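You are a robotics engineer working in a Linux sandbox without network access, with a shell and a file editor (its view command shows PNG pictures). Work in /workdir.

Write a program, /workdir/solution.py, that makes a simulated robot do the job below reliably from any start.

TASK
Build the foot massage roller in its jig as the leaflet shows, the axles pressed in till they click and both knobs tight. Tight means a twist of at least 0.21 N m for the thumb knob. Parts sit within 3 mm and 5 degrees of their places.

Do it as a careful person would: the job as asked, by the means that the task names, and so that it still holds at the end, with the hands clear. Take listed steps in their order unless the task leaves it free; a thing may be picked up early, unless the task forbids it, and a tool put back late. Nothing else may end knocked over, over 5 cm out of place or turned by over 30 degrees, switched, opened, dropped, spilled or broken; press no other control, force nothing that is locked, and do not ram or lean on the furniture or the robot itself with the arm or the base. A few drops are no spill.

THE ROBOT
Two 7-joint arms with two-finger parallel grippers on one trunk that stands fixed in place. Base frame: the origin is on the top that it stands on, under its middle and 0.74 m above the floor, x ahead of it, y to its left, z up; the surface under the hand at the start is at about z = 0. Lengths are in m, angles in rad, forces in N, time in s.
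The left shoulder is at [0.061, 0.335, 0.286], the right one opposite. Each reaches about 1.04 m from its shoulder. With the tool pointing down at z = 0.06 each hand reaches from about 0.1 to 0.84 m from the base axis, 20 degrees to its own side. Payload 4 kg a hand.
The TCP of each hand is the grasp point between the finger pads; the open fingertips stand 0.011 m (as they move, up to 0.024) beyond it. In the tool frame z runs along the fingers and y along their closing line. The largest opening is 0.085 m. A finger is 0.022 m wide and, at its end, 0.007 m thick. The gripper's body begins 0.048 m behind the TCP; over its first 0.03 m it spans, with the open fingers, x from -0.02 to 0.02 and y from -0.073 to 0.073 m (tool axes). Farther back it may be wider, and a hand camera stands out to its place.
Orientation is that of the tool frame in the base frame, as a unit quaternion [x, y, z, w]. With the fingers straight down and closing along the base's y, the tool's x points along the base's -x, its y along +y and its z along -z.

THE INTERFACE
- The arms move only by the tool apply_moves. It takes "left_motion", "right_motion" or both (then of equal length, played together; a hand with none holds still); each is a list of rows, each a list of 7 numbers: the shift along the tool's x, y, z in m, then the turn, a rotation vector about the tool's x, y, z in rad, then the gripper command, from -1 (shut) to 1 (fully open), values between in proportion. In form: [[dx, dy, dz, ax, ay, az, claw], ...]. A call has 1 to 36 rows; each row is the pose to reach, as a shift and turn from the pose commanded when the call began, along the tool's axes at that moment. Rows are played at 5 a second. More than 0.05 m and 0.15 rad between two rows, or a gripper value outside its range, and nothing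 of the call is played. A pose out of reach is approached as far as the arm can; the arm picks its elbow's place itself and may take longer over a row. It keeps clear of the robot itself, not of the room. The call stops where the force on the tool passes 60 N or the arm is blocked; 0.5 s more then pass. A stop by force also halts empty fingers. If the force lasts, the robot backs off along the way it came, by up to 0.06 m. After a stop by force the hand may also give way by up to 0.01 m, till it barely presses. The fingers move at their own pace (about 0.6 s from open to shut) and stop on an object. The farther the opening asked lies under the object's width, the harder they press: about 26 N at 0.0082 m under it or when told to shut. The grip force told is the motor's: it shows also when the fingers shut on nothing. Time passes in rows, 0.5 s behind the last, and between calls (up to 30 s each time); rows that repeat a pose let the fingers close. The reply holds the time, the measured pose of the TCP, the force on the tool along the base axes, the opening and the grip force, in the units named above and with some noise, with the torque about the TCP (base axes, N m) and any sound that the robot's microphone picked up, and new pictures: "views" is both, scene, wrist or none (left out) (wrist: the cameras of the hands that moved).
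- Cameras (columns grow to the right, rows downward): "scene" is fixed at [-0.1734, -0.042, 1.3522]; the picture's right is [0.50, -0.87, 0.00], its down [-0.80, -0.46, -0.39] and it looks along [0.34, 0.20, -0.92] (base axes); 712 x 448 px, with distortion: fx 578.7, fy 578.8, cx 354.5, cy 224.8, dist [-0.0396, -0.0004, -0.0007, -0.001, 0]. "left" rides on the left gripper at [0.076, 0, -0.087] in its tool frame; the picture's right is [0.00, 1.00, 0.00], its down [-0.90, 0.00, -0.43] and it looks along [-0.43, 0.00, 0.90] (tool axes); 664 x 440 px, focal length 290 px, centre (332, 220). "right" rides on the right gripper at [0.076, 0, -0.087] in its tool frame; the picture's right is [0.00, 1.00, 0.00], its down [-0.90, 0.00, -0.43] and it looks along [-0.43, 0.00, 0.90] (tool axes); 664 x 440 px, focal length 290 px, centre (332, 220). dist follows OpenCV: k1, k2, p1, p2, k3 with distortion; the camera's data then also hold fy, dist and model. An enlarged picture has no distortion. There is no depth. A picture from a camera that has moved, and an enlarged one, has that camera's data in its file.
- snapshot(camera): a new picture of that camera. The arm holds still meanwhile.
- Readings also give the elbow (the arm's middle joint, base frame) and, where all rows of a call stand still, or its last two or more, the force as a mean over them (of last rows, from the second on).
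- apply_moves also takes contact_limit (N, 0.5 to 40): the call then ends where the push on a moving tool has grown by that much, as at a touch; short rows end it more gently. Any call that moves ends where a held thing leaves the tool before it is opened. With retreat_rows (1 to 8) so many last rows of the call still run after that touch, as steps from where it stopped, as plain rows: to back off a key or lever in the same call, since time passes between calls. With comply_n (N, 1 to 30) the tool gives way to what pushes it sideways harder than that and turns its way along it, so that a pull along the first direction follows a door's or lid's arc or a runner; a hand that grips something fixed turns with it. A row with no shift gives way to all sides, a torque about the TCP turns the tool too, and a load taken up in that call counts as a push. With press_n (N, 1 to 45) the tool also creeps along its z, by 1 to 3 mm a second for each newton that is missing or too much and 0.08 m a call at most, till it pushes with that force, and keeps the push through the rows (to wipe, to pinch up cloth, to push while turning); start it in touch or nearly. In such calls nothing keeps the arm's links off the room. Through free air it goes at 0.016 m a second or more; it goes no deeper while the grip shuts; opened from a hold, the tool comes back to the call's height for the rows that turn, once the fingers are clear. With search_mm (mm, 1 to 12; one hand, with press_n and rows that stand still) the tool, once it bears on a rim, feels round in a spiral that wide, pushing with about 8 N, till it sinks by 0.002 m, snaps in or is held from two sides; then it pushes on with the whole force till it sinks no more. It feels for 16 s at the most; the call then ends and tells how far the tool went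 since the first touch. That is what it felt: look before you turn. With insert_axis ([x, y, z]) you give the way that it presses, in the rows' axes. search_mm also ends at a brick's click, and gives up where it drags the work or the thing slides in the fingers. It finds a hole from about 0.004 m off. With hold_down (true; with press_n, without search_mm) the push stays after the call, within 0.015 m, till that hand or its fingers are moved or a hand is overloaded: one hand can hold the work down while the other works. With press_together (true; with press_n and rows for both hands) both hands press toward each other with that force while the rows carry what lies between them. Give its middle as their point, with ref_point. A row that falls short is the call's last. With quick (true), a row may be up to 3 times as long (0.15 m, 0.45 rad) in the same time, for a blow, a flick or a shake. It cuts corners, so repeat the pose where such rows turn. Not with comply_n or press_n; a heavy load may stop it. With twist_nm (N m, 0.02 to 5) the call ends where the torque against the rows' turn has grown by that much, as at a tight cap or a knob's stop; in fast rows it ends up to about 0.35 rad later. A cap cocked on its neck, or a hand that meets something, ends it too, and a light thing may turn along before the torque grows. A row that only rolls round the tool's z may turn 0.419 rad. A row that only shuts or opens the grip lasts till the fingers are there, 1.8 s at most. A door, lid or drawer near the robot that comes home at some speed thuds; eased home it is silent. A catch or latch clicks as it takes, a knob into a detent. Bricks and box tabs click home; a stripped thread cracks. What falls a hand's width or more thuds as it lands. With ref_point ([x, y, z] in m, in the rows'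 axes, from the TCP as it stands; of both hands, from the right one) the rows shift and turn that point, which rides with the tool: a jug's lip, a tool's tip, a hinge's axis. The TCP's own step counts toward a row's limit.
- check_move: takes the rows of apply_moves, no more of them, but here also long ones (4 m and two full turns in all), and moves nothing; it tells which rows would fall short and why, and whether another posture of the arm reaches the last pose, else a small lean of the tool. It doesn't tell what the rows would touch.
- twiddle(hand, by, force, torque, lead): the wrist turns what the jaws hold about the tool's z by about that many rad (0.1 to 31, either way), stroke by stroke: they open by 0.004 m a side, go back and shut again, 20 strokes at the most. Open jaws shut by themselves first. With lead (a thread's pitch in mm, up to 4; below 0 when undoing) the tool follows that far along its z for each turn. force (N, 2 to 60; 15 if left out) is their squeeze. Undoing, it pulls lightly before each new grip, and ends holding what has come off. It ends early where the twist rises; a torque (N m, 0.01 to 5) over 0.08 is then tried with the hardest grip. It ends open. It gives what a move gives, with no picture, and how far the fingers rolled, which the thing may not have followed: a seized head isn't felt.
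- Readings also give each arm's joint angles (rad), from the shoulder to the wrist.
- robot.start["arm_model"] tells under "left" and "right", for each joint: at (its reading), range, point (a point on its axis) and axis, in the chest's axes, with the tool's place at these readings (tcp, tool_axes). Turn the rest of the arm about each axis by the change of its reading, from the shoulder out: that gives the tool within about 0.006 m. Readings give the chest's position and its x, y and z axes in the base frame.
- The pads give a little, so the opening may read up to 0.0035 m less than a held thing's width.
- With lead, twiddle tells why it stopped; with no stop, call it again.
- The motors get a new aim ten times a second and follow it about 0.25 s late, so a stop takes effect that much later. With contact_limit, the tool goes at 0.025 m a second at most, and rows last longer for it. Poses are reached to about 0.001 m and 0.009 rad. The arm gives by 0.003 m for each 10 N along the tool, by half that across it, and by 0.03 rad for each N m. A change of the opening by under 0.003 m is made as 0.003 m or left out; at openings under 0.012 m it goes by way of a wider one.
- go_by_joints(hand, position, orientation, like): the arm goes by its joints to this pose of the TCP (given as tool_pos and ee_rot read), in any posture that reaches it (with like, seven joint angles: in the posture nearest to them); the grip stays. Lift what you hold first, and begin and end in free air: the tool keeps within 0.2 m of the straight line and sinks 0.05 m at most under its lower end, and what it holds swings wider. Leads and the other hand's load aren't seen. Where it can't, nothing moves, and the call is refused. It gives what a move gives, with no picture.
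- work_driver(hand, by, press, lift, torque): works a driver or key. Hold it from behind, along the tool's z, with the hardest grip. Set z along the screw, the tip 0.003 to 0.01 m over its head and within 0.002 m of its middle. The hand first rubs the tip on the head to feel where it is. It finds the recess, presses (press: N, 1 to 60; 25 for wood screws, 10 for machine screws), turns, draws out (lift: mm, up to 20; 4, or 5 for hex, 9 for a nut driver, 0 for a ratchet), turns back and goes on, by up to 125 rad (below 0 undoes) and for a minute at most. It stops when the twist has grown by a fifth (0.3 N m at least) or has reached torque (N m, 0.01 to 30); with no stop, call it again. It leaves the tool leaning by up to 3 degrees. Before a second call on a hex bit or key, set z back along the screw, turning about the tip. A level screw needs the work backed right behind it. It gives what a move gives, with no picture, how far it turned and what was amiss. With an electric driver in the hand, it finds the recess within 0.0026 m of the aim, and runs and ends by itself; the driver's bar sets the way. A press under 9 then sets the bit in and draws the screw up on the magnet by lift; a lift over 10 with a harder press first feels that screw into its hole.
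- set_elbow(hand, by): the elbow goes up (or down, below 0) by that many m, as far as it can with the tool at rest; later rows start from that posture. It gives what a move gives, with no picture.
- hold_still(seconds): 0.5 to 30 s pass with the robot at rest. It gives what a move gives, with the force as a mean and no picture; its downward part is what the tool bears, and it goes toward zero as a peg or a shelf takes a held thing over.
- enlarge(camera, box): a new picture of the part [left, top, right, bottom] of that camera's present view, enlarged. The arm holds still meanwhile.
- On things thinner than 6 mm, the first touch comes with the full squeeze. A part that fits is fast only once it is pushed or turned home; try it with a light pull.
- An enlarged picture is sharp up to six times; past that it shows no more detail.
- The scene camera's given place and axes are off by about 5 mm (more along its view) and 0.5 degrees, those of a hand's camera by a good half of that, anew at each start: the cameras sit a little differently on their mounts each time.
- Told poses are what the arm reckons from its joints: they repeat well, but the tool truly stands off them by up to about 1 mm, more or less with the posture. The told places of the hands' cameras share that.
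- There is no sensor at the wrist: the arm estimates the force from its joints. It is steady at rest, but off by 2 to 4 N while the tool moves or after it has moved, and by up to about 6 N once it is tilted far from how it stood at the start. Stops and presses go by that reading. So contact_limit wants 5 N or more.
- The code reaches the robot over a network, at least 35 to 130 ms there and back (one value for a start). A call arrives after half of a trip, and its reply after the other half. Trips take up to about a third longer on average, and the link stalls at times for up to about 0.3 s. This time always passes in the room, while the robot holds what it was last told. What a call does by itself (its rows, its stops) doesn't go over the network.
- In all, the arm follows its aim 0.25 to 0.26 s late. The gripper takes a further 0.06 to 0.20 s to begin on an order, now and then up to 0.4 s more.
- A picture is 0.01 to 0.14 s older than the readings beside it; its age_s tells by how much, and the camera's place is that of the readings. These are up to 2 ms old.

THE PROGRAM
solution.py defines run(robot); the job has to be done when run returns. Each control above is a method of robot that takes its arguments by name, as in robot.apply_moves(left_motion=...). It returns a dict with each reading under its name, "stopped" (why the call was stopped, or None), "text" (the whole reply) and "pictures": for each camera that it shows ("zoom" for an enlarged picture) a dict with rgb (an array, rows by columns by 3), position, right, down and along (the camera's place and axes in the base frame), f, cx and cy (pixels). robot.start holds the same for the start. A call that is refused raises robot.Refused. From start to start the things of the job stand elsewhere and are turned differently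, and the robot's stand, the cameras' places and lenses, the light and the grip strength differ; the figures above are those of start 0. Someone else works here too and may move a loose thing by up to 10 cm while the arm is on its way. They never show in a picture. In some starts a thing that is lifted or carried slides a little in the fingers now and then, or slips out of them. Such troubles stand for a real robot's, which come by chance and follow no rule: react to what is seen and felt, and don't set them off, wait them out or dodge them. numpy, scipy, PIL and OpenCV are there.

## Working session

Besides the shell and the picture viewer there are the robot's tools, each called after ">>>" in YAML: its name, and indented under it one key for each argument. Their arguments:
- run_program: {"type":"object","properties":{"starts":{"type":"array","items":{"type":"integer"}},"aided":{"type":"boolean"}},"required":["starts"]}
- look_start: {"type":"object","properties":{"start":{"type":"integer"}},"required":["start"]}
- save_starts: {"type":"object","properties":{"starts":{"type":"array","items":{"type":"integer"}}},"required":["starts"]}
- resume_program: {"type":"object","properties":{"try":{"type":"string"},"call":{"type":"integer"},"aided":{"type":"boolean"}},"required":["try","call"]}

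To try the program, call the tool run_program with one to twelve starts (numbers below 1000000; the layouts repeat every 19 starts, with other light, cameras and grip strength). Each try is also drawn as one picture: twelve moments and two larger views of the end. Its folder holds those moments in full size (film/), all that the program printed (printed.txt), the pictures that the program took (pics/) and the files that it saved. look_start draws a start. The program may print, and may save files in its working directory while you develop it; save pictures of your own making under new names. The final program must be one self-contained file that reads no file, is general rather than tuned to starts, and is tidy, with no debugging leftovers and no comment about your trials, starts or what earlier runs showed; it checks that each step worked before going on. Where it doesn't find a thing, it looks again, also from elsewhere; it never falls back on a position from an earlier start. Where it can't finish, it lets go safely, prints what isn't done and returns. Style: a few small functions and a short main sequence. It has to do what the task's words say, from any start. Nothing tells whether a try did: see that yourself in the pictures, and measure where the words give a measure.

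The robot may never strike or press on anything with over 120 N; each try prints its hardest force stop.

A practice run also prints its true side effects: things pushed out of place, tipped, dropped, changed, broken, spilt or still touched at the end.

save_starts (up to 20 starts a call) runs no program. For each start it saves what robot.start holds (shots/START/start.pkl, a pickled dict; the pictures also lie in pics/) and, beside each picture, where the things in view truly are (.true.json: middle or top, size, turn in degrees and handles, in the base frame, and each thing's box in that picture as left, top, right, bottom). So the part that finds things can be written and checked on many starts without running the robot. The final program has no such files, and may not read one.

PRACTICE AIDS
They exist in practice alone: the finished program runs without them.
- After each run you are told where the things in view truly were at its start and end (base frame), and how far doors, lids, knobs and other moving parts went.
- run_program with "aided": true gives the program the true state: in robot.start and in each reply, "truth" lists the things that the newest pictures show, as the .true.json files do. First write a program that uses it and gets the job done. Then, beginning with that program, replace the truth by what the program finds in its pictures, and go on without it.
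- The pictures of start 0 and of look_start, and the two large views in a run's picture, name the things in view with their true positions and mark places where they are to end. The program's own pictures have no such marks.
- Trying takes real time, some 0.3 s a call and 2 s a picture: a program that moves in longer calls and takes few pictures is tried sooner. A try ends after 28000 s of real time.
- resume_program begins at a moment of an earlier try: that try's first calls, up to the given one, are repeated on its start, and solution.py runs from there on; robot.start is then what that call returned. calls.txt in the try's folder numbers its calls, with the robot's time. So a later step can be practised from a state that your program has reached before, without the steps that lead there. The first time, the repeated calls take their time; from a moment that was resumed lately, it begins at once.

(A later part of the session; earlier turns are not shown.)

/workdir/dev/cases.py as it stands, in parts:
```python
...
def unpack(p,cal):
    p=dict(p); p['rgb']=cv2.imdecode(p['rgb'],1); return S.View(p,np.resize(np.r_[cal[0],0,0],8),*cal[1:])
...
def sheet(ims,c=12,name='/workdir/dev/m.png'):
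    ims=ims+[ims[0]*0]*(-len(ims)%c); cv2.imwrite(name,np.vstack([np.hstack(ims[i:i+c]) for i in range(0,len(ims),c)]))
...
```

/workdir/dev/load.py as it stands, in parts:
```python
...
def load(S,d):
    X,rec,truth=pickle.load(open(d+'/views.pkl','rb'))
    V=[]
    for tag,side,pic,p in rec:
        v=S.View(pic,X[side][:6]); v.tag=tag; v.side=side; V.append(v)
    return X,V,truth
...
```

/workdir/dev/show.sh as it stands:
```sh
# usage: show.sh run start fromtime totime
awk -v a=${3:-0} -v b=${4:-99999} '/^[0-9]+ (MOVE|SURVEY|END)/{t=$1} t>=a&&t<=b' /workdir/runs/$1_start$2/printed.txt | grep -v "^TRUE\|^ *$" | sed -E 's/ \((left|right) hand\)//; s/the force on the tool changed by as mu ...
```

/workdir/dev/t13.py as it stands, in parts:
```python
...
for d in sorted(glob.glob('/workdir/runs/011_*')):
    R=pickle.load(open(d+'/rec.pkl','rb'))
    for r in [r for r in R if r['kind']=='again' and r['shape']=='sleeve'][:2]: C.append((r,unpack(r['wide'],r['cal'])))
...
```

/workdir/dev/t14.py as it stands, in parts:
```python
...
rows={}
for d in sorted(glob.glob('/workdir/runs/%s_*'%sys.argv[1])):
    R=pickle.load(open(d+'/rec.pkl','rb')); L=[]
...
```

View /workdir/runs/012_start38/film.png

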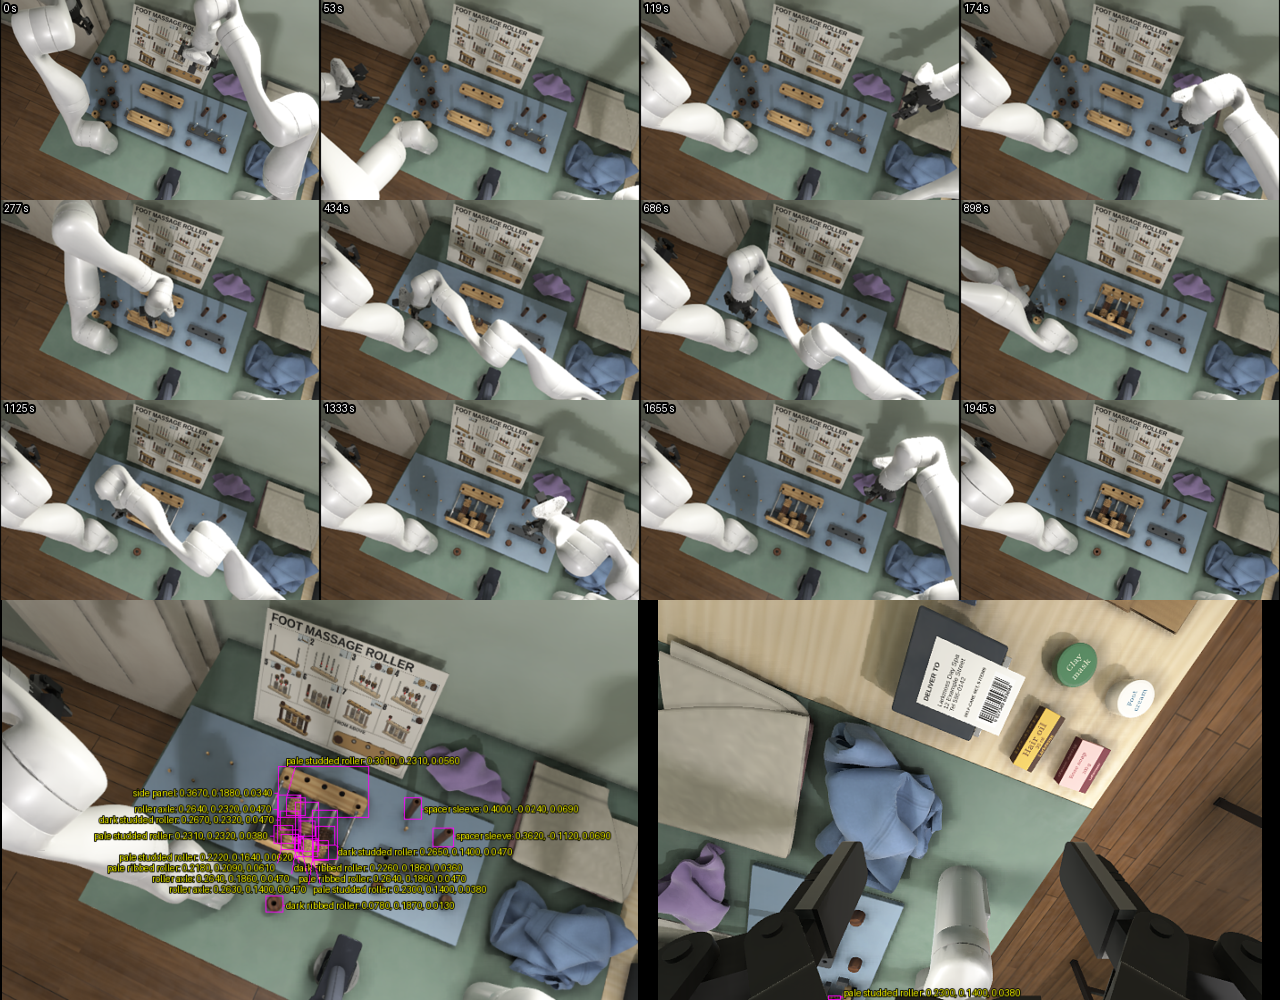

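```bash
cd /workdir && sh dev/show.sh 012 38 720 960 | grep -v "seen" | head -50; echo; sh dev/show.sh 012 48 380 560 | grep -v "seen" | tail -22
```

```text
725 MOVE right pale ribbed roller [-86. 180.4 20.5] ax [-0.41 -0.05 0.91] lean 45 head 165 -> rest [180. -348. 27.] head 270
 play 744.0 r [-72.2 174.2 207.3] err 111.0 0.01 {} F [0.5, 1.7, 1.8] gap 0.052 [] [1.428, 1.07, 0.653, 0.553, -0.941, 1.641, -1.229]
 again [0.4 -0.1 0. ] 0.76
 play 745.7 r [-72. 174.2 207.5] err 164.8 0.01 cl10 F [0.5, 1.7, 1.8] gap 0.052 [] 
 play 750.2 r [-78.5 171.8 146.6] err 76.7 0.00 {} F [0.4, 0.5, 1.2] gap 0.052 [] [1.471, 1.087, 0.637, 0.737, -0.944, 1.492, -1.112]
 PICK FAILED gap 0.052
750 SURVEY -0.09 0.18
 play 751.1 r [-78.8 171.8 146.5] err 63.5 0.00 {} F [0.5, 0.6, 1.1] gap 0.052 [] [1.473, 1.087, 0.637, 0.737, -0.944, 1.492, -1.11]
 play 787.4 l [-159.1 -17. 333.3] err 8.7 0.01 {} F [-0.4, 2.1, 0.3] gap 0.0848 [] [-0.536, -1.133, -0.902, 1.852, -0.248, 1.916, -0.641]
787 MOVE right pale ribbed roller [-86. 180.3 20.6] ax [-0.4 -0.06 0.91] lean 45 head 165 -> rest [180. -348. 27.] head 270
 again [0.5 -0.1 0. ] 0.42
 hand shut 815.0 gap 0.0343 rel [-1.3 0. 24.4] tilt 34 q [1.5 1.2 0.6 0.8 -1. 1.4 -1. ]
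 play 818.0 r [-78.2 170.6 159.9] err 63.4 0.00 {} F [0.5, 2.0, 0.6] gap 0.0343 [] [1.457, 1.091, 0.653, 0.682, -0.96, 1.552, -1.117]
 play 818.8 r [-78.2 170.9 159.9] err 63.4 0.00 {} F [0.5, 2.0, 0.6] gap 0.0343 [] [1.457, 1.091, 0.653, 0.682, -0.96, 1.552, -1.115]
 play 828.7 r [180.3 -363.8 48.2] err 10.6 0.00 cl6 F [0.9, -0.1, 2.1] gap 0.0341 ["stopped in row 12: CONTACT] 
833 SURVEY 0.18 -0.35
854 MOVE right pale ribbed roller [181.1 -351.8 27.3] lean 0 head 0 -> GOAL [11. 0. 100.] head 90
 again [-0. -0.3 0. ] 0.09
 hand shut 865.7 gap 0.0359 rel [-0.6 0.1 17.2] tilt 0 q [0.8 0.6 0.5 2.1 -0.6 0.6 0.1]
 hand over 874.0 gap 0.0359 rel [0.1 -0.1 16.8] tilt 0 q [1.4 0.7 0.3 1.3 -0.2 1.2 0.5]
 lowered -1.3 [11.1 0.3 114.7] 0.0359
883 MOVE left pale studded roller [-123.1 326. 17.7] lean 16 head 45 -> GOAL [11. -46. 122.] head 270
 again [-0.4 -0.3 0. ] 0.46
 hand shut 903.8 gap 0.0343 rel [-2. 0.4 20.5] tilt 0 q [-1.4 0.6 -0.3 2.4 0.5 0.5 -0.1]
 hand over 917.1 gap 0.0343 rel [-2. -0.8 20. ] tilt 0 q [0.1 0.4 -1.2 2. 0.5 1.3 0. ]
 lowered -1.0 [10.9 -50.6 139.7] 0.0343
925 MOVE left ribbed roller [4.6 254.3 27.3] lean 16 head 30 -> GOAL [11. 0. 126.] head 270
 again [-0.4 -0.3 0. ] 0.51
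 hand shut 940.0 gap 0.0341 rel [-0.5 -0.4 19.1] tilt 0 q [-0.9 0.6 -0.5 2.3 0.5 0.6 -0.5]
 hand over 949.4 gap 0.0343 rel [0.1 0. 20.8] tilt 1 q [-0.1 0.3 -1.2 2.1 0.5 1.2 0.1]
 lowered -0.4 [11.4 -4.8 144.9] 0.0343
957 MOVE right sleeve [139.9 -219.7 69. ] lean 0 head 45 -> GOAL [-4. 94. 85.] head 75
 again [-0.4 -0.7 0. ] 0.41
 hand shut 973.6 gap 0.02 rel [-0.4 -0.4 47.4] tilt 0 q [1. 0.5 0.3 1.9 -0.2 0.8 0.3]
 hand over 982.1 gap 0.02 rel [-0.1 -0.1 47.6] tilt 0 q [1.4 0.9 0.2 0.6 -0.2 1.7 0.1]
 play 989.5 r [-3.6 94.7 170.2] err 39.7 0.01 cl8 F [0.6, 1.6, 1.3] gap 0.02 ["stopped in row 32: CONTACT] 
 play 1006.7 r [-3.6 95.2 168.6] err 1.7 0.02 {'press_n': 10, 'search_mm': 4} F [2.0, -0.3, 8.0] gap 0.02 ['went: [0.0003, 0.0006, -0.0014]'] 
 play 1008.3 r [-4.8 96.3 168.2] err 37.7 0.01 cl8 F [0.6, 1.0, 0.8] gap 0.02 ["stopped in row 4: CONTACT] 
 play 1025.5 r [-5.1 96.8 166.2] err 2.1 0.02 {'press_n': 10, 'search_mm': 4} F [2.2, 0.2, 7.7] gap 0.0195 ['went: [0.0001, 0.0005, -0.002]'] 
 play 1026.8 r [-6.5 97. 162.4] err 31.9 0.02 cl8 F [0.9, 0.4, 0.1] gap 0.0187 ["stopped in row 4: CONTACT] 
 LOWER FAILED 30.9 [-6.5 97. 162.4] 0.0187

380 SURVEY -0.13 0.16
414 MOVE right studded roller [-127.2 158.6 17.7] lean -16 head 105 -> GOAL [11. -46. 93.] head 285
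 again [0.7 -0.1 0. ] 0.49
 PICK FAILED gap 0.0521
444 SURVEY -0.13 0.16
476 MOVE right studded roller [-127.3 158.7 17.7] lean -16 head 105 -> GOAL [11. -46. 93.] head 285
 again [0.6 -0.2 0. ] 0.48
 PICK FAILED gap 0.0523
503 SURVEY -0.13 0.16
536 MOVE right studded roller [-127.2 158.6 17.7] lean -16 head 105 -> GOAL [11. -46. 93.] head 285
 again [0.5 -0.1 0. ] 0.46
 PICK FAILED gap 0.0521
```

```bash
cd /workdir && sh dev/show.sh 012 44 540 | grep -v "seen" | tail -28; echo;  sh dev/show.sh 012 59 330 | tail -8; echo; sh dev/show.sh 012 49 380 | grep -v "again\|lowered"| tail -32
```

```text
 again [0. 0.7 0. ] 0.3
 play 657.6 r [-96.2 348.6 210.1] err 179.3 0.03 cl10 F [0.3, -0.2, -0.3] gap 0.0525 [] 
 play 659.4 r [-96.2 348.6 210.1] err 126.0 0.03 {} F [0.3, -0.1, -0.1] gap 0.0525 [] [1.141, 1.194, -1.281, 0.482, 1.011, 1.737, -1.93]
 PICK FAILED gap 0.0525
660 SURVEY -0.12 0.36
 play 673.0 l [-57.9 187. 336.6] err 147.0 0.16 {} F [2.6, -1.4, 1.8] gap 0.0852 [] [-1.468, -1.368, -0.415, 1.878, -0.55, 2.049, 0.415]
 play 694.4 l [-85.9 215.8 340.3] err 129.2 0.13 {} F [2.2, -0.9, 3.6] gap 0.0852 [] [-1.503, -1.445, -0.155, 1.986, -0.469, 2.032, 0.639]
694 MOVE right ribbed roller [-120.7 358.7 13.3] lean 8 head 345 -> GOAL [11. 0. 126.] head 75
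 play 701.0 l [-84.1 636.4 345.6] err 9.8 0.01 {} F [2.3, -0.1, 0.1] gap 0.0852 [] [-3.074, -0.237, -1.583, 1.688, -0.241, 1.449, 0.963]
 play 711.3 r [-97.1 349.3 210.8] err 22.9 0.03 {} F [-0.1, -0.3, -0.9] gap 0.0525 [] [1.141, 1.19, -1.279, 0.489, 1.009, 1.73, -1.932]
 play 712.9 r [-99.2 350.3 205. ] err 120.4 0.03 {} F [-1.5, -0.6, -0.4] gap 0.0525 [] [1.136, 1.194, -1.276, 0.508, 1.007, 1.716, -1.943]
 again [0.1 0.5 0. ] 0.33
 play 716.1 r [-100.5 350.6 194.6] err 163.3 0.03 cl10 F [-0.4, -1.4, 0.3] gap 0.0525 [] 
 play 717.8 r [-100.5 350.7 195. ] err 110.3 0.03 {} F [-0.4, -1.6, 0.3] gap 0.0525 [] [1.244, 1.052, -0.426, 0.55, 0.234, 1.557, -1.752]
 play 718.6 r [-100.5 350.7 195. ] err 28.3 0.00 {} F [-0.4, -1.5, 0.2] gap 0.0525 [] [1.244, 1.052, -0.426, 0.55, 0.234, 1.557, -1.752]
 PICK FAILED gap 0.0525
719 SURVEY -0.12 0.36
 play 719.4 r [-100.5 350.7 195. ] err 15.0 0.00 {} F [-0.5, -1.6, 0.3] gap 0.0525 [] [1.244, 1.052, -0.426, 0.55, 0.234, 1.557, -1.752]
 play 732.2 l [-52.4 187.9 336.3] err 152.4 0.17 {} F [1.8, -1.0, 1.7] gap 0.0852 [] [-1.466, -1.356, -0.44, 1.874, -0.56, 2.033, 0.386]
 play 753.6 l [-89.1 214. 339.2] err 125.3 0.12 {} F [3.7, -2.0, 1.1] gap 0.0852 [] [-1.51, -1.459, -0.143, 1.983, -0.461, 2.046, 0.649]
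754 MOVE right ribbed roller [-120.7 358.6 13.3] lean 8 head 345 -> GOAL [11. 0. 126.] head 75
 play 760.2 l [-84.3 636.2 345.6] err 9.7 0.01 {} F [2.6, -1.2, 2.9] gap 0.0849 [] [-3.068, -0.3, -1.499, 1.689, -0.304, 1.471, 1.049]
 play 770.4 r [-81.7 343.5 212.6] err 39.4 0.06 {} F [0.5, 0.4, -0.5] gap 0.0525 [] [1.234, 1.035, -0.36, 0.517, 0.173, 1.602, -1.73]
 play 771.9 r [-82.1 343.7 210.6] err 130.1 0.06 {} F [0.7, 0.4, -0.7] gap 0.0525 [] [1.232, 1.033, -0.36, 0.525, 0.171, 1.593, -1.731]
 again [-0.1 0.5 0. ] 0.32
Stopped at the ribbed roller: row 1 steps farther than a row can; nothing moved. Not fitted: ribbed roller, sleeve, sleeve, panel, knob, knob
782 END
 play 792.7 l [-29. 623.3 343.1] err 65.8 0.15 {} F [3.1, -0.3, 1.1] gap 0.0849 [] [-3.061, -0.459, -1.517, 1.618, -0.403, 1.574, 0.578]

357 MOVE left studded roller [-97.2 169.7 17.7] lean 33 head 45 -> rest [180. -348. 32.] head 240
 again [-0.4 -0.2 0. ] 0.45
 hand shut 368.2 gap 0.0347 rel [0.2 0.2 23.3] tilt 0 q [1.9 -0.8 2.6 2.4 0.6 0.7 -0.6]
 play 376.4 l [245.4 -121.7 228. ] err 247.0 0.76 {} F [0.1, -0.4, -2.1] gap 0.0347 [] [3.061, -0.932, 1.658, 1.576, 1.089, 1.754, -0.052]
 play 377.2 l [245.5 -120.9 226.5] err 292.8 0.76 {} F [-0.6, 1.0, -1.4] gap 0.0347 [] [3.061, -0.934, 1.66, 1.581, 1.091, 1.751, -0.056]
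Stopped at the studded roller: row 1 steps farther than a row can; nothing moved. Not fitted: studded roller, studded roller, ribbed roller, studded roller, ribbed roller, sleeve, sleeve, panel, knob, knob
383 END
 play 386.3 l [138.3 11.6 322.2] err 0.6 0.01 {} F [0.3, 0.3, -2.0] gap 0.0851 ['heard: thud, thud, thud'] [2.52, -0.749, 1.749, 1.478, 0.311, 1.876, -1.292]

384 MOVE right studded roller [-68.4 157.2 31.7] lean 0 head 75 -> GOAL [11. -46. 93.] head 75
 hand shut 406.7 gap 0.0356 rel [0.3 -1.2 15.8] tilt 0 q [1.6 1.2 0.8 0.7 -0.8 1.4 0.2]
 play 410.8 r [-64.3 149.8 227.9] err 209.8 0.00 {} F [0.6, 0.3, -0.4] gap 0.0 ['heard: thud', 'stopped in row 1: the held thing left the tool] [1.456, 1.112, 0.806, 0.305, -0.73, 1.806, 0.079]
 hand over 414.1 gap 0.0 rel [90.2 -23.1 118.3] tilt 0 q [1.6 0.7 0.9 1.4 -0.6 1.3 0.6]
 LOWER FAILED inf [10.9 -46.5 203.3] 0.0
414 SURVEY 0.05 0.28
 seen [-0.108 0.152] 4 studded roller [-107.8 151.1 17.1] ax [1. 0.05 0. ] 0.43
442 MOVE left studded roller [-107.8 151.1 17.1] ax [1. 0.05 0. ] lean -58 head 0 -> rest [180. -348. 32.] head 30
 hand shut 454.9 gap 0.036 rel [-0.1 0.5 22.5] tilt 90 q [0.1 0.7 0.3 2.4 -0.2 0.6 0.3]
 play 468.9 l [163.1 -357.8 45.1] err 7.6 0.00 cl6 F [-5.2, -1.4, 0.6] gap 0.036 ["stopped in row 13: CONTACT] 
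473 SURVEY 0.18 -0.35
 seen [0.18 -0.347] 4 studded roller [179.3 -347.9 31.7] 0.64
 seen [0.194 -0.477] 4 None None
 seen [0.372 -0.469] 2 sleeve [372.8 -475. 9.5] ax [-1. 0.02 0. ] 1.22
505 MOVE right studded roller [179.3 -347.9 31.7] lean 0 head 0 -> GOAL [11. -46. 93.] head 75
 hand shut 517.2 gap 0.0356 rel [0. -0.4 17.6] tilt 180 q [0.8 0.7 0.5 1.9 -0.6 0.7 0.1]
 hand over 524.0 gap 0.0356 rel [0.8 -1.2 18.8] tilt 180 q [1.3 0.6 0.3 1.4 -0.2 1.2 0.3]
534 MOVE left pale studded roller [-105.2 402.7 17.7] lean 16 head 0 -> GOAL [11. 46. 122.] head 285
 hand shut 557.2 gap 0.036 rel [0.8 -0.3 19.2] tilt 0 q [-0.5 0.6 0.5 2.3 -0.2 0.5 1.2]
 hand over 564.6 gap 0.036 rel [0.5 -0.4 19.3] tilt 0 q [0.6 0.2 -0. 2.1 0.2 1.1 0.6]
572 MOVE left pale ribbed roller [50.5 176.1 27.3] lean 8 head 15 -> GOAL [11. 0. 100.] head 285
 hand shut 582.4 gap 0.0349 rel [-0.3 0. 19.5] tilt 0 q [0.1 0.5 0.3 2.3 -0.4 0.5 0.3]
 hand over 590.8 gap 0.0349 rel [0.6 -0.3 19.2] tilt 1 q [0.6 0.1 -0. 2.1 0.1 1. 0.6]
 play 596.5 l [12.1 -2.5 117.5] err 1.1 0.00 cl8 F [-2.1, 1.3, 3.2] gap 0.0346 ["stopped in row 22: CONTACT] 
600 MOVE left pale studded roller [-97.1 309.8 17.7] lean 45 head 150 -> GOAL [11. -46. 122.] head 255
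 hand shut 617.3 gap 0.0353 rel [0. 0.5 22.1] tilt 0 q [0.7 -1. 2.5 2.4 -0. 0.5 -0.7]
Stopped at the studded roller: row 1 steps farther than a row can; nothing moved. Not fitted: studded roller, ribbed roller, sleeve, sleeve, panel, knob, knob
 play 632.4 l [-84.3 438.1 345.2] err 9.0 0.02 {} F [-0.7, -1.1, 1.3] gap 0.0353 [] [-3.065, -0.237, -1.569, 1.693, -0.246, 1.438, 1.583]
632 END
 play 636.1 l [133.4 53.4 319.4] err 2.7 0.00 {} F [-0.3, 1.8, 0.5] gap 0.0853 ['heard: thud'] [-2.548, -0.677, -2.04, 1.314, -0.543, 2.047, 0.654]
 play 640.3 l [-64.2 430.5 345.4] err 30.4 0.06 {} F [-0.7, -0.5, 1.2] gap 0.0853 [] [-3.053, -0.428, -1.419, 1.67, -0.393, 1.536, 1.157]
```

```bash
cd /workdir && export W=330; sh dev/show.sh 012 41 560 | grep -v "seen.*None" | sed "s/{'hand.*0.32}//" | head -40; echo;  sh dev/show.sh 012 62 600 1080| grep -v "seen.*None"| sed "s/{'hand.*0.32}//"
```

```text
586 MOVE right panel [145. 0.1 34. ] lean 0 head 0 -> GOAL [0. 0. 148.] head 0
 again [0. -0.1 -0. ] None
 hand shut 596.6 gap 0.0521 rel [-0.9 -0.2 11.3] tilt 0 q [0.9 0.8 0.1 1.5 -0.1 0.8 0.8]
 hand over 602.2 gap 0.0521 rel [-1.2 0.4 11.3] tilt 0 q [1.2 0.5 0.1 1.6 -0.1 1. 0.5]
 lowered -0.4 [0.1 -0.1 159.1] 0.0521
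608 MOVE left knob [-69.8 -207.3 25. ] lean 0 head 285 -> GOAL [-4. 94. 174.] head 330
 again [0.8 0.3 0. ] 0.32
 hand shut 628.8 gap 0.0279 rel None tilt None q [0.7 1. -1. 1.7 1. 1. -0.8]
 hand over 637.1 gap 0.0279 rel None tilt None q [-0.7 0.4 -1.6 2.2 0.5 1.1 -0.7]
 play 639.3 l [-4.4 94.7 191.2] err 1.8 0.01 cl8 F [0.3, -0.3, 2.3] gap 0.0279 ["stopped in row 6: CONTACT] 
 lowered 0.7 [-4.4 94.7 191.2] 0.0279
 twiddle 703.1  [0.2694, 0.1822, 0.1884] [-0.02, 0.34, 0.0] ['fingers rolled: 17.104', 'strokes: 6']
 twiddle 774.7  [0.2689, 0.1824, 0.1857] [0.11, 0.07, -0.25] ['fingers rolled: 15.708', 'strokes: 6']
 twiddle 813.3  [0.2684, 0.1827, 0.1849] [0.12, 0.15, -0.08] ['fingers rolled: 4.957', 'strokes: 4', 'stopped: the twist at the wrist rose to the torque asked for']
816 MOVE left knob [4.5 -203.1 25. ] lean 0 head 345 -> GOAL [-4. -94. 174.] head 300
 again [0.2 0.3 0. ] 0.71
 hand shut 828.1 gap 0.0279 rel None tilt None q [0.8 0.8 -0.4 1.7 0.5 0.8 -1.2]
 hand over 834.4 gap 0.0279 rel None tilt None q [0.4 0.4 -0.8 1.8 0.3 1.1 -0.3]
 play 836.5 l [-3.8 -94. 196.3] err 6.8 0.00 cl8 F [0.2, -0.4, 1.0] gap 0.0279 ["stopped in row 6: CONTACT] 
 lowered 5.8 [-3.8 -94. 196.3] 0.0279
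 twiddle 871.3  [0.267, -0.005, 0.2049] [0.08, 0.33, -0.19] ['fingers rolled: 6.981', 'strokes: 3', 'stopped: the grip shut on nothing']
 twiddle 873.4 {'hand': 'left', 'by': -15, 'lead': -1.25, 'torque': 0.64} [0.267, -0.0049, 0.2049] [0.08, 0.32, -0.16] ['fingers rolled: 0.0', 'strokes: 0', 'stopped: the jaws are shut, and hold nothing']
874 SURVEY 0.05 -0.28
892 SURVEY 0.08 0.00
909 SURVEY -0.10 -0.20
925 SURVEY 0.12 -0.42
 seen [0.262 -0.478] 4 sleeve [264.7 -474.8 9.5] ax [-1. 0.01 0. ] 1.3
 seen [0.296 -0.476] 4 sleeve [299.1 -475. 9.5] ax [1. -0.01 0. ] 1.29
945 SURVEY -0.10 -0.42
 play 960.6 r [-375.7 -465. 368.5] err 35.9 0.10 {} F [-0.6, 0.3, -0.8] gap 0.0853 [] [-0.648, -1.18, 0.934, 1.747, 0.206, 2.049, 1.159]
966 SURVEY 0.05 0.28
979 SURVEY -0.10 0.10
Stopped at the knob: it was not found. Not fitted: knob
996 END

601 MOVE left panel [144.9 0.1 34. ] lean 8 head 0 -> GOAL [0. 0. 148.] head 0
 again [0.1 0.2 -0. ] None
 hand shut 609.2 gap 0.052 rel [0.1 0. 12.5] tilt 0 q [0.2 0.6 -0.3 2. 0.4 0.5 0.8]
 hand over 615.8 gap 0.052 rel [-0.3 -0. 11.8] tilt 0 q [0. 0.1 -0.6 2.2 0.1 0.8 0.9]
 play 618.3 l [0.2 -0.1 160.3] err 1.8 0.00 cl8 F [-0.9, 0.0, 2.1] gap 0.052 ["stopped in row 8: CONTACT] 
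 lowered 0.8 [0.2 -0.1 160.3] 0.052
621 MOVE left knob [-5.6 -342.3 25. ] lean 0 head 300 -> GOAL [-4. 94. 174.] head 345
 again [-0.2 0.7 0. ] 0.62
 hand shut 631.6 gap 0.0296 rel None tilt None q [0.9 0.9 -0.4 1.5 0.4 0.8 -0.4]
 hand over 639.6 gap 0.0296 rel None tilt None q [0.1 -0.1 -0.2 2.3 -0. 1. 0. ]
 play 641.8 l [-4. 93.5 191.7] err 2.2 0.00 cl8 F [-3.7, -1.4, 4.0] gap 0.0296 ["stopped in row 6: CONTACT] 
 lowered 1.2 [-4. 93.5 191.7] 0.0296
 twiddle 704.7  [0.2679, 0.2814, 0.1876] [-0.13, -0.44, -0.05] ['fingers rolled: 15.184', 'strokes: 6']
 twiddle 776.0  [0.267, 0.2819, 0.1841] [-0.31, -0.41, 0.18] ['fingers rolled: 15.708', 'strokes: 6']
 twiddle 827.5  [0.269, 0.2827, 0.1824] [-0.1, -0.14, -0.11] ['fingers rolled: 7.208', 'strokes: 5', 'stopped: the twist at the wrist rose to the torque asked for']
830 MOVE left knob [-56.1 -186.8 25. ] lean 0 head 300 -> GOAL [-4. -94. 174.] head 315
 again [-0.2 0.4 0. ] 0.32
 hand shut 840.5 gap 0.0296 rel None tilt None q [0.9 0.6 -0.3 2.1 0.4 0.5 -0.5]
 hand over 845.6 gap 0.0296 rel None tilt None q [0.5 0.2 -0.4 2. 0.1 1. -0.2]
 play 847.5 l [-3.9 -94.9 195.5] err 6.0 0.00 cl8 F [-1.2, -0.1, 1.0] gap 0.0296 ["stopped in row 6: CONTACT] 
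 lowered 5.0 [-3.9 -94.9 195.5] 0.0296
 twiddle 911.4  [0.2692, 0.0943, 0.1985] [0.05, -0.41, 0.05] ['fingers rolled: 16.755', 'strokes: 6']
 twiddle 983.3  [0.2688, 0.0948, 0.1959] [-0.05, -0.28, 0.08] ['fingers rolled: 15.708', 'strokes: 6']
 twiddle 1054.6  [0.2682, 0.095, 0.1932] [0.06, -0.36, -0.02] ['fingers rolled: 15.708', 'strokes: 6']
 twiddle 1075.6  [0.2683, 0.0949, 0.193] [-0.11, -0.3, 0.07] ['fingers rolled: 0.192', 'strokes: 2', 'stopped: the twist at the wrist rose to the torque asked for']
 twiddle 1150.2 {'hand': 'left', 'by': -15, 'lead': -1.25, 'torque': 0.64} [0.2679, 0.0949, 0.1965] [-0.36, -0.31, -0.09] ['fingers rolled: -14.992', 'strokes: 6']
 hand shut 1151.5 gap 0.0281 rel None tilt None q [0.6 0.2 -0.3 2.1 0. 0.9 -1.1]
 play 1153.4 l [34.9 -134.1 221.3] err 204.4 0.80 {} F [-4.0, 1.8, -0.3] gap 0.0 ['stopped in row 2: the held thing left the tool] [0.562, 0.264, -0.328, 1.866, 0.082, 1.023, -0.935]
 play 1159.4 l [180.1 -277.6 38.2] err 2.7 0.00 cl6 F [-0.4, 0.2, 1.3] gap 0.0 ["stopped in row 14: CONTACT] 
```

```bash
cd /workdir && export W=230; for s in 45 46 53 58; do echo == $s; sh dev/show.sh 012 $s 0 | sed -n '/MOVE.*knob/,$p' | grep -v "seen.*None\|again" | sed "s/{'hand.*0.32}//"; done
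```

```text
== 45
692 MOVE left knob [-117.5 -207.2 11. ] lean 0 head 345 -> GOAL [-4. 94. 174.] head 345
 hand shut 702.9 gap 0.028 rel None tilt None q [1.4 0.6 0.1 2.1 -0.2 0.4 -0.8]
 hand over 709.4 gap 0.028 rel None tilt None q [1. -0.1 0.7 2.3 0.1 1. -0.1]
 play 711.5 l [-3.5 94.2 195.1] err 5.6 0.00 cl8 F [-2.3, 0.6, 3.4] gap 0.028 ["stopped in row 6: CONTACT] 
 lowered 4.6 [-3.5 94.2 195.1] 0.028
 twiddle 733.6  [0.2672, 0.2817, 0.1917] [0.05, -0.03, 0.09] ['heard: thud', 'fingers rolled: 2.897', 'strokes: 2', 'stopped: the grip shut on nothing']
 twiddle 735.7 {'hand': 'left', 'by': -15, 'lead': -1.25, 'torque': 0.64} [0.2672, 0.2817, 0.1917] [0.05, -0.05, 0.09] ['fingers rolled: 0.0', 'strokes: 0', 'stopped: the jaws are shut, and hold nothing']
737 MOVE left knob [-117.5 -278.6 11. ] ax [0. 0. -1.] lean -135 head 150 -> rest [180. -348. 29.] [1. -0. -0.] head 180
 hand shut 753.6 gap 0.03 rel None tilt None q [1.7 1. -0.2 1.5 0.7 1.3 0.4]
 play 766.5 l [163.4 -348. 47. ] err 7.8 0.00 cl6 F [-4.0, -1.4, 2.0] gap 0.03 ["stopped in row 13: CONTACT] 
770 SURVEY 0.18 -0.35
 seen [0.178 -0.353] 4 knob [180.2 -352.7 28.2] ax [1. -0.01 0. ] 0.74
 seen [0.374 -0.471] 2 axle [370. -471. 36.] 1.23
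798 MOVE right knob [180.2 -352.7 28.2] ax [1. -0.01 0. ] lean -45 head 0 -> rest [180. -139. 25.] head 300
 hand shut 812.3 gap 0.0276 rel None tilt None q [0.2 1.2 -0. 1. -0.2 1.7 -0.2]
 play 824.7 r [171.2 -124.5 41.2] err 6.0 0.00 cl6 F [1.5, 0.0, -0.8] gap 0.0276 ["stopped in row 13: CONTACT] 
829 SURVEY 0.18 -0.14
 seen [0.18 -0.137] 4 knob [179.4 -137.1 25. ] 0.66
853 MOVE left knob [179.4 -137.1 25. ] lean 0 head 315 -> GOAL [-4. 94. 174.] head 345
 hand shut 866.3 gap 0.0296 rel None tilt None q [0.4 0.8 -0.4 1.7 0.4 0.7 -0.1]
 hand over 872.4 gap 0.0296 rel None tilt None q [-0.1 -0.1 -0.3 2.3 -0. 1. 0.1]
 play 874.5 l [-2.9 94.2 194.3] err 4.9 0.00 cl8 F [-2.8, 0.4, -0.9] gap 0.0296 ["stopped in row 6: CONTACT] 
 lowered 3.8 [-2.9 94.2 194.3] 0.0296
 twiddle 936.1  [0.2681, 0.2829, 0.1917] [-0.06, 0.06, 0.07] ['fingers rolled: 15.184', 'strokes: 6']
 twiddle 1007.7  [0.2677, 0.2829, 0.188] [-0.06, -0.2, 0.16] ['fingers rolled: 15.708', 'strokes: 6']
 twiddle 1070.1  [0.2672, 0.2827, 0.1855] [0.16, -0.06, 0.14] ['fingers rolled: 9.652', 'strokes: 6', 'stopped: the twist at the wrist rose to the torque asked for']
1072 SURVEY 0.05 -0.28
1091 SURVEY 0.08 0.00
 seen [-0.088 0.096] 4 knob [-86.1 94.9 14.2] ax [1. 0.02 0. ] 1.04
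1115 MOVE left sleeve [358.3 440.7 9.5] ax [-1. -0.02 0. ] lean 58 head 180 -> rest [10. 278. 69.] head 30
 PICK FAILED gap 0.036
1136 SURVEY 0.36 0.44
Stopped at the knob: no hand can get at it. Not fitted: knob
1149 END
== 46
668 MOVE left knob [-57.5 -225.9 25. ] lean 0 head 300 -> GOAL [-4. 94. 174.] head 15
 hand shut 679.4 gap 0.0276 rel None tilt None q [0.8 0.5 -0.3 2.3 0.4 0.3 -0.5]
 hand over 686.8 gap 0.0276 rel None tilt None q [-0.1 -0.1 0.1 2.3 0. 0.9 -0. ]
 lowered 1.0 [-3.3 94.5 191.5] 0.0276
 twiddle 750.8  [0.269, 0.3822, 0.1891] [-0.09, -0.04, 0.0] ['fingers rolled: 15.359', 'strokes: 6']
 twiddle 822.5  [0.2694, 0.3823, 0.1858] [0.07, -0.19, -0.02] ['fingers rolled: 15.708', 'strokes: 6']
 twiddle 873.4  [0.269, 0.3821, 0.1843] [-0.17, -0.15, 0.02] ['fingers rolled: 7.034', 'strokes: 5', 'stopped: the twist at the wrist rose to the torque asked for']
876 MOVE left knob [-85.2 -354.9 17.6] ax [-0.5 0.01 0.87] lean 24 head 180 -> rest [180. 278. 25.] head 30
 hand shut 888.8 gap 0.0276 rel None tilt None q [1.1 0.7 -0.3 2. 0.6 0.6 -1.8]
 play 903.2 l [187.3 282.4 46.8] err 8.3 0.01 cl6 F [2.3, -1.0, 1.3] gap 0.0276 ["stopped in row 13: CONTACT] 
908 SURVEY 0.18 0.28
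 seen [0.18 0.278] 4 knob [180.4 278. 25. ] 0.64
 seen [0.334 0.244] 4 axle [339.3 245.1 33. ] 1.33
926 MOVE left knob [180.4 278. 25. ] lean 0 head 30 -> GOAL [-4. -94. 174.] head 330
 hand shut 940.4 gap 0.0276 rel None tilt None q [-0.5 0.7 0. 1.8 -0. 0.6 0. ]
 hand over 952.2 gap 0.0276 rel None tilt None q [0.1 0. -0.4 2.2 -0. 0.9 -0. ]
 play 954.6 l [-4.4 -93.4 192.2] err 2.8 0.00 cl8 F [-0.6, 1.9, 2.1] gap 0.0276 ["stopped in row 6: CONTACT] 
 lowered 1.7 [-4.4 -93.4 192.2] 0.0276
 twiddle 1017.6  [0.2683, 0.1933, 0.1889] [-0.3, -0.07, -0.13] ['fingers rolled: 15.359', 'strokes: 6']
 twiddle 1090.6  [0.2675, 0.1935, 0.1866] [0.01, -0.05, -0.11] ['fingers rolled: 15.708', 'strokes: 6']
 twiddle 1139.2  [0.2681, 0.1938, 0.1856] [0.01, -0.14, 0.05] ['fingers rolled: 6.51', 'strokes: 5', 'stopped: the twist at the wrist rose to the torque asked for']
1145 END
== 53
619 MOVE left knob [-39.9 -245.5 25. ] lean 0 head 285 -> GOAL [-4. 94. 174.] head 330
 hand shut 643.2 gap 0.0277 rel [45.6 76.6 30.1] tilt 0 q [-1.4 -0.9 -2.3 1.8 -0.8 0.9 0.8]
 hand over 650.8 gap 0.0277 rel None tilt None q [-0.7 -0.3 -0.9 2.3 -0.3 1. 0.5]
 lowered -0.6 [-2.6 94.7 189.9] 0.0277
 twiddle 714.7  [0.2177, 0.232, 0.1867] [0.14, 0.51, 0.12] ['fingers rolled: 15.184', 'strokes: 6']
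 twiddle 788.0  [0.2166, 0.2317, 0.1837] [-0.17, 0.37, 0.06] ['fingers rolled: 15.882', 'strokes: 6']
 twiddle 851.0  [0.218, 0.2317, 0.1824] [-0.08, 0.23, 0.03] ['fingers rolled: 9.442', 'strokes: 6', 'stopped: the twist at the wrist rose to the torque asked for']
853 MOVE left knob [-103.2 -309.8 11. ] lean 0 head 0 -> GOAL [-4. -94. 174.] head 300
 hand shut 864.9 gap 0.03 rel [1.7 -0.9 16.7] tilt 1 q [1.2 0.8 -0.3 1.6 0.4 0.7 -1.8]
 hand over 871.4 gap 0.03 rel None tilt None q [0.4 0.3 -0.9 2. 0.2 1. -0.3]
 play 873.6 l [-4.3 -95.1 195.1] err 5.6 0.00 cl8 F [1.0, 0.1, 0.9] gap 0.03 ["stopped in row 6: CONTACT] 
 lowered 4.6 [-4.3 -95.1 195.1] 0.03
 twiddle 934.3  [0.2177, 0.0439, 0.196] [0.04, 0.01, 0.09] ['fingers rolled: 15.184', 'strokes: 5']
 twiddle 1005.8  [0.2182, 0.0429, 0.1946] [-0.07, 0.4, 0.14] ['fingers rolled: 15.708', 'strokes: 6']
 twiddle 1077.8  [0.2201, 0.0434, 0.1924] [-0.16, 0.31, 0.02] ['fingers rolled: 15.708', 'strokes: 6']
 twiddle 1150.0  [0.2187, 0.0443, 0.19] [0.04, 0.28, 0.22] ['fingers rolled: 15.708', 'strokes: 6']
 twiddle 1185.3  [0.2169, 0.044, 0.1887] [0.0, 0.31, -0.05] ['fingers rolled: 3.351', 'strokes: 4', 'stopped: the twist at the wrist rose to the torque asked for']
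1192 END
== 58
637 MOVE left knob [-59.1 -354.3 25. ] lean 0 head 285 -> GOAL [-4. 94. 174.] head 345
 hand shut 647.8 gap 0.0296 rel None tilt None q [1. 0.9 -0.5 1.6 0.5 0.8 -0.4]
 hand over 655.9 gap 0.0296 rel None tilt None q [-0.1 -0.1 -0.3 2.3 -0. 0.9 0.1]
 play 658.1 l [-4.3 94.3 191.3] err 1.8 0.00 cl8 F [-2.8, 2.3, 0.0] gap 0.0293 ["stopped in row 6: CONTACT] 
 lowered 0.8 [-4.3 94.3 191.3] 0.0293
 twiddle 719.2  [0.2689, 0.2824, 0.1886] [-0.31, -0.29, 0.01] ['fingers rolled: 15.184', 'strokes: 6']
 twiddle 790.2  [0.2676, 0.2817, 0.186] [-0.14, -0.25, 0.03] ['fingers rolled: 15.708', 'strokes: 6']
 twiddle 839.1  [0.2684, 0.2814, 0.1844] [-0.29, -0.88, 0.03] ['fingers rolled: 6.51', 'strokes: 5', 'stopped: the twist at the wrist rose to the torque asked for']
841 MOVE left knob [-114.3 -208.6 11. ] lean 0 head 345 -> GOAL [-4. -94. 174.] head 315
 hand shut 853.7 gap 0.03 rel [-0.6 -0.6 16.6] tilt 0 q [1.1 0.6 -0.3 2.1 0.4 0.4 -1.4]
 hand over 859.2 gap 0.03 rel None tilt None q [-0.1 0.3 -1.1 2. 0.3 1. -0.4]
 lowered 0.4 [-3.7 -94.4 190.9] 0.03
 twiddle 925.8  [0.2692, 0.0946, 0.1867] [-0.21, -0.51, 0.01] ['fingers rolled: 16.755', 'strokes: 6']
 twiddle 985.6  [0.2689, 0.0949, 0.1844] [-0.29, -0.65, 0.05] ['fingers rolled: 12.566', 'strokes: 5']
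 twiddle 1040.1  [0.2678, 0.0947, 0.1833] [-0.14, -0.68, 0.01] ['fingers rolled: 9.006', 'strokes: 5', 'stopped: the twist at the wrist rose to the torque asked for']
1048 END
```

```bash
cd /workdir && cat > dev/t15.py <<'E'
from cases import *
ims=[]
for d in sorted(glob.glob('/workdir/runs/%s_*'%sys.argv[1])):
    R=pickle.load(open(d+'/rec.pkl','rb'))
    for r in R:
        if r['kind']=='hand' and r['shape']==sys.argv[2]:
            v=unpack(r['zoom'],r['cal']); im=cv2.resize(v.rgb[:,112:-112,::-1],(176,176),interpolation=cv2.INTER_AREA)
            cv2.putText(im,f"{d[-2:]} {r['tag']} {r['time']:.0f}",(3,14),0,0.5,(0,255,255),1); ims.append(im)
sheet(ims,8)
E
cd dev && python t15.py 012 knob
```

```text
(no output)
```

View /workdir/dev/m.png

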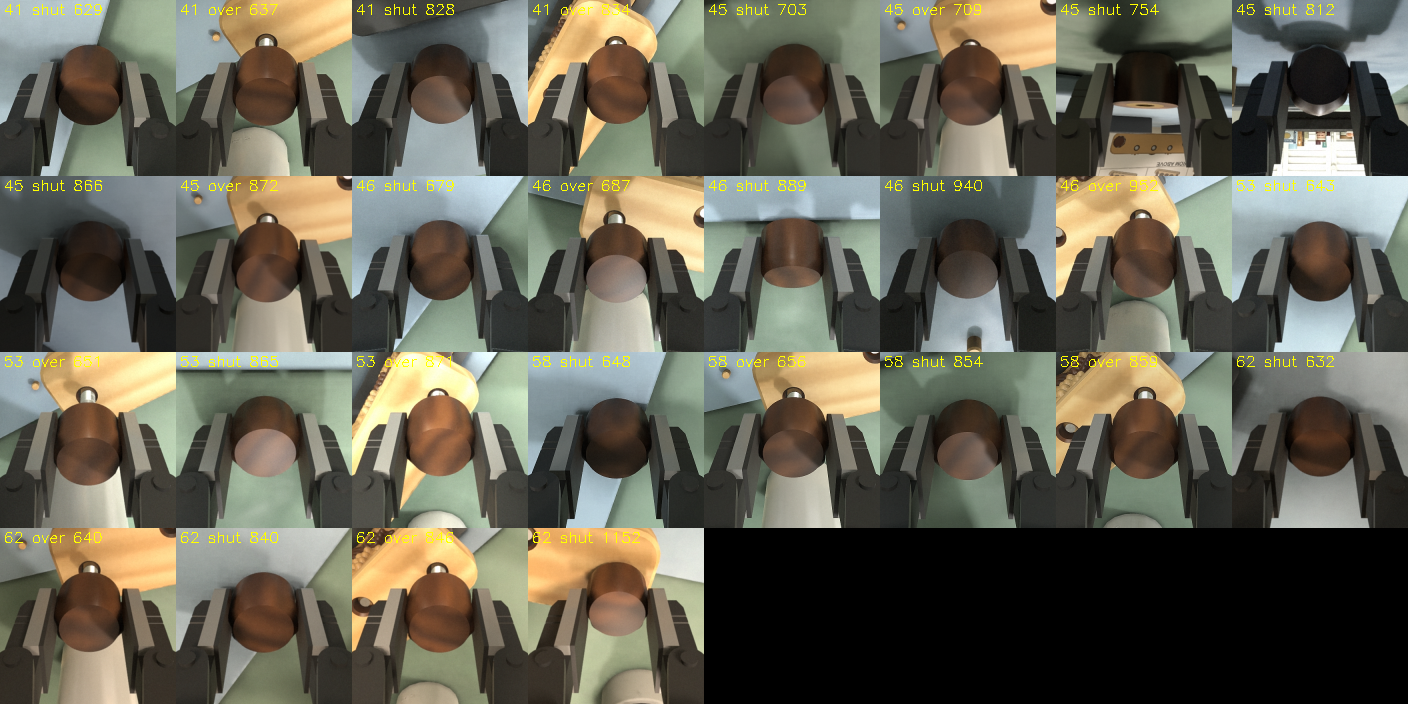

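```bash
cd /workdir && export W=200; sh dev/show.sh 012 46 400 520 | grep -v "seen.*None\|again\|hand shut"; echo; sh dev/show.sh 012 52 230 | grep -v "seen.*None\|hand shut\|hand over\|lowered"; for s in 45 58 62; do echo == $s; sh dev/show.sh 012 $s | grep -B3 -A4 "PICK FAILED" | head -9; done
```

```text
404 MOVE left studded roller [-129.9 172.3 17.7] lean 24 head 60 -> GOAL [11. -46. 93.] head 75
 play 420.8 l [-22.1 108.1 227.7] err 150.0 0.13 {} F [-1.6, 0.6, 1.2] gap 0.0 ['heard: thud', 'stopped in row 5: the held thing left the tool] [-1.543, 0.274, -1.08, 2.082, -0.026, 1.248, -0.724]
 hand over 422.7 gap 0.0 rel [122.3 -25.3 77.7] tilt 0 q [-1.2 0.2 -1.1 2.2 -0.2 1. -1.1]
 LOWER FAILED inf [13.1 -37.9 205.9] 0.0
423 SURVEY 0.05 0.28
 seen [-0.062 0.14 ] 4 studded roller [-61. 141.4 31.7] 0.6
441 MOVE left studded roller [-61. 141.4 31.7] lean 24 head 75 -> GOAL [11. -46. 93.] head 75
 hand over 458.6 gap 0.0347 rel [-0.1 -1. 21.8] tilt 1 q [-1. 0.2 -1. 2.2 -0.3 1. -1.1]
 play 464.5 l [12.8 -37.5 116.5] err 5.1 0.01 cl8 F [-0.9, -1.2, 2.0] gap 0.0347 ["stopped in row 24: CONTACT] 
 lowered 4.0 [12.8 -37.5 116.5] 0.0347
468 MOVE left pale studded roller [142.6 354.9 31.7] lean 0 head 90 -> GOAL [11. 46. 122.] head 75
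 hand over 492.3 gap 0.0361 rel [1.1 -1.1 16.9] tilt 1 q [-0.9 -0.1 -0.8 2.3 -0. 0.9 -1.2]
 lowered -0.6 [10.8 46.4 137.4] 0.0361
500 MOVE left pale ribbed roller [49.3 176.5 27.3] lean 8 head 30 -> GOAL [11. 0. 100.] head 285
 hand over 517.4 gap 0.0357 rel [-0.8 0.8 19.7] tilt 0 q [-0.9 0.2 -1.3 2.2 0.3 1. 0.7]
 lowered 0.8 [11.6 -2.4 118.4] 0.0357

235 MOVE left ribbed roller [73.5 259.1 27.3] lean 8 head 75 -> GOAL [11. 0. 93.] head 300
 again [0. 0.5 0. ] 0.34
 play 251.3 l [60.8 56.7 222.1] err 76.3 0.71 {} F [0.7, 0.0, 2.4] gap 0.0 ['heard: thud', 'stopped in row 14: the held thing left the tool] [-0.649, -0.021, -0.829, 2.176, 0.031, 1.044, 0.143]
 LOWER FAILED inf [11.9 -2.3 200.6] 0.0
253 MOVE left ribbed roller [-104.7 322.9 13.3] lean 16 head 0 -> GOAL [11. 0. 93.] head 285
 again [0.1 0.7 0. ] 0.12
 play 273.3 l [13. -3.5 177.1] err 65.9 0.00 cl8 F [-0.2, 1.2, 2.0] gap 0.0343 ["stopped in row 8: CONTACT] 
 play 281.0 l [12.5 -2.2 99.4] err 77.7 0.02 {'press_n': 10, 'search_mm': 4} F [-0.3, -1.5, 3.8] gap 0.0343 ['went: [-0.0004, 0.0012, -0.0773]', 'stopped in row 4: it sank and bears again, or is held 
286 MOVE left pale studded roller [192.5 264.2 31.7] lean 8 head 30 -> GOAL [11. -46. 93.] head 255
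 again [-0.2 0.3 0. ] 0.4
 play 307.9 l [10. -49.2 186.1] err 76.0 0.00 cl8 F [0.9, 0.5, 2.9] gap 0.0343 ["stopped in row 7: CONTACT] 
 play 316.7 l [10.9 -46.7 106.1] err 80.0 0.02 {'press_n': 10, 'search_mm': 4} F [0.8, -0.4, 3.6] gap 0.0343 ['went: [0.0004, 0.0016, -0.0783]'] 
321 MOVE left studded roller [49.7 312.2 31.7] lean -16 head 135 -> GOAL [11. 46. 93.] head 105
 again [0.2 0.2 0. ] 0.55
352 MOVE left pale ribbed roller [118.5 359.1 27.3] lean 16 head 45 -> GOAL [11. 0. 93.] head 285
 again [0.2 0.5 0. ] 0.33
 PICK FAILED gap 0.0524
367 SURVEY 0.12 0.36
 seen [0.171 0.315] 4 pale ribbed roller [169.8 316.5 27.3] 0.44
384 MOVE left pale ribbed roller [169.8 316.5 27.3] lean 16 head 30 -> GOAL [11. 0. 93.] head 285
 again [-0.2 0.2 0. ] 0.46
 play 403.5 l [173.7 319.7 210.5] err 12.9 0.01 {} F [0.1, -0.4, 0.2] gap 0.0359 [] [-3.058, -1.018, -1.571, 1.494, -0.799, 1.777, 0.92]
 play 404.7 l [179. 236.4 212.8] err 293.7 1.52 {} F [1.3, 0.6, 1.4] gap 0.0 ['heard: thud', 'stopped in row 4: the held thing left the tool] [-2.759, -0.935, -1.539, 1.669, -0.75, 1.655, 1.084]
 LOWER FAILED inf [12.2 -5.5 200.9] 0.0
408 MOVE left pale ribbed roller [29.8 188.6 27.3] lean 16 head 0 -> GOAL [11. 0. 93.] head 285
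 again [0.4 0.5 0. ] 0.48
434 MOVE left studded roller [-100.4 163.1 17.7] lean 33 head 0 -> rest [180. -348. 32.] head 240
 again [0.1 0.4 0. ] 0.35
 play 458.1 l [174. -358.6 52.4] err 7.9 0.00 cl6 F [-0.1, -1.0, 1.6] gap 0.0359 ["stopped in row 13: CONTACT] 
463 SURVEY 0.18 -0.35
 play 468.9 l [-26.7 390.6 346.8] err 15.9 0.05 {} F [1.0, 0.0, 1.1] gap 0.0456 [] [-3.063, -0.34, -1.466, 1.682, -0.349, 1.48, 1.911]
 seen [0.178 -0.349] 4 studded roller [178.9 -348.7 31.7] 0.64
 seen [0.194 -0.475] 4 axle [194.5 -475.6 33.4] inf
 seen [0.23 -0.475] 4 sleeve [235.9 -475.1 9.5] ax [-1. 0. 0.] 1.35
 seen [0.268 -0.473] 4 sleeve [266.7 -475.3 9.5] ax [-1. 0.01 0. ] 1.4
491 MOVE right studded roller [178.9 -348.7 31.7] lean 0 head 0 -> GOAL [11. -46. 93.] head 75
 again [0.1 -0.2 0. ] 0.93
521 MOVE left pale studded roller [49.6 380.2 31.7] lean 8 head 60 -> GOAL [11. 46. 122.] head 315
 play 529.6 l [-22.4 388.9 339.4] err 148.8 1.26 {} F [1.4, -1.3, 2.6] gap 0.0516 [] [-3.063, -0.295, -1.543, 1.698, -0.302, 1.438, 1.759]
 play 530.4 l [-18.1 387.6 329.6] err 235.2 1.20 {} F [0.7, -1.3, 1.6] gap 0.0516 [] [-3.056, -0.391, -1.452, 1.726, -0.389, 1.447, 1.798]
 again [-0. 0.4 0. ] 0.42
Stopped at the studded roller: row 1 steps farther than a row can; nothing moved. Not fitted: studded roller, ribbed roller, studded roller, ribbed roller, sleeve, sleeve, panel, knob, knob
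 play 533.1 l [-27.4 389.7 334.6] err 19.1 0.22 {} F [1.7, -1.4, 1.1] gap 0.0516 [] [-3.061, -0.215, -1.635, 1.721, -0.213, 1.381, 1.792]
533 END
 play 538.8 l [-14.4 378.7 343.7] err 31.5 0.06 {} F [0.7, -0.6, 0.9] gap 0.0853 [] [-3.072, -0.344, -1.553, 1.662, -0.305, 1.51, 1.285]
== 45
 play 200.4 r [10.8 -45.5 136.7] err 12.8 0.01 {} F [-0.3, 0.6, -0.8] gap 0.0204 [] [1.714, 0.887, 1.108, 1.513, -0.815, 1.255, 0.552]
202 MOVE left pale studded roller [195.3 319.5 31.7] lean 0 head 30 -> GOAL [11. 46. 93.] head 300
 again None inf
 PICK FAILED gap 0.0524
214 SURVEY 0.20 0.32
 seen [0.173 0.28 ] 4 pale studded roller [172.1 280.2 31.7] 0.62
 seen [0.353 0.44 ] 2 sleeve [358.3 440.7 9.5] ax [-1. -0.02 0. ] 1.77
232 MOVE left pale studded roller [172.1 280.2 31.7] lean 0 head 75 -> GOAL [11. 46. 93.] head 300
--
== 58
 lowered -3.9 [4.7 -65.1 100.9] 0.0346
399 MOVE left pale studded roller [-112.9 319.1 17.7] lean 16 head 15 -> GOAL [11. 46. 122.] head 285
 again [-0.7 1.3 0. ] 0.49
 PICK FAILED gap 0.0517
420 SURVEY -0.11 0.32
 seen [-0.149 0.399] 4 pale studded roller [-147.9 398.4 17.7] 0.69
440 MOVE left pale studded roller [-147.9 398.4 17.7] lean 8 head 45 -> GOAL [11. 46. 122.] head 285
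 again [-0.3 0.1 0. ] 0.47
== 62
 play 202.1 r [9.6 -45.9 132.6] err 10.8 0.01 {} F [1.6, -0.9, -2.2] gap 0.0196 [] [1.463, 0.71, 0.564, 1.51, -0.417, 1.042, 0.25]
203 MOVE left pale studded roller [204.3 311.5 31.7] lean 0 head 15 -> GOAL [11. 46. 93.] head 300
 again None inf
 PICK FAILED gap 0.0524
214 SURVEY 0.20 0.31
 seen [0.136 0.348] 4 pale studded roller [136.3 348.2 31.7] 0.53
232 MOVE left pale studded roller [88.3 377.3 31.7] lean 0 head 0 -> GOAL [11. 46. 93.] head 300
 again [-0.2 0.2 0. ] 0.47
```

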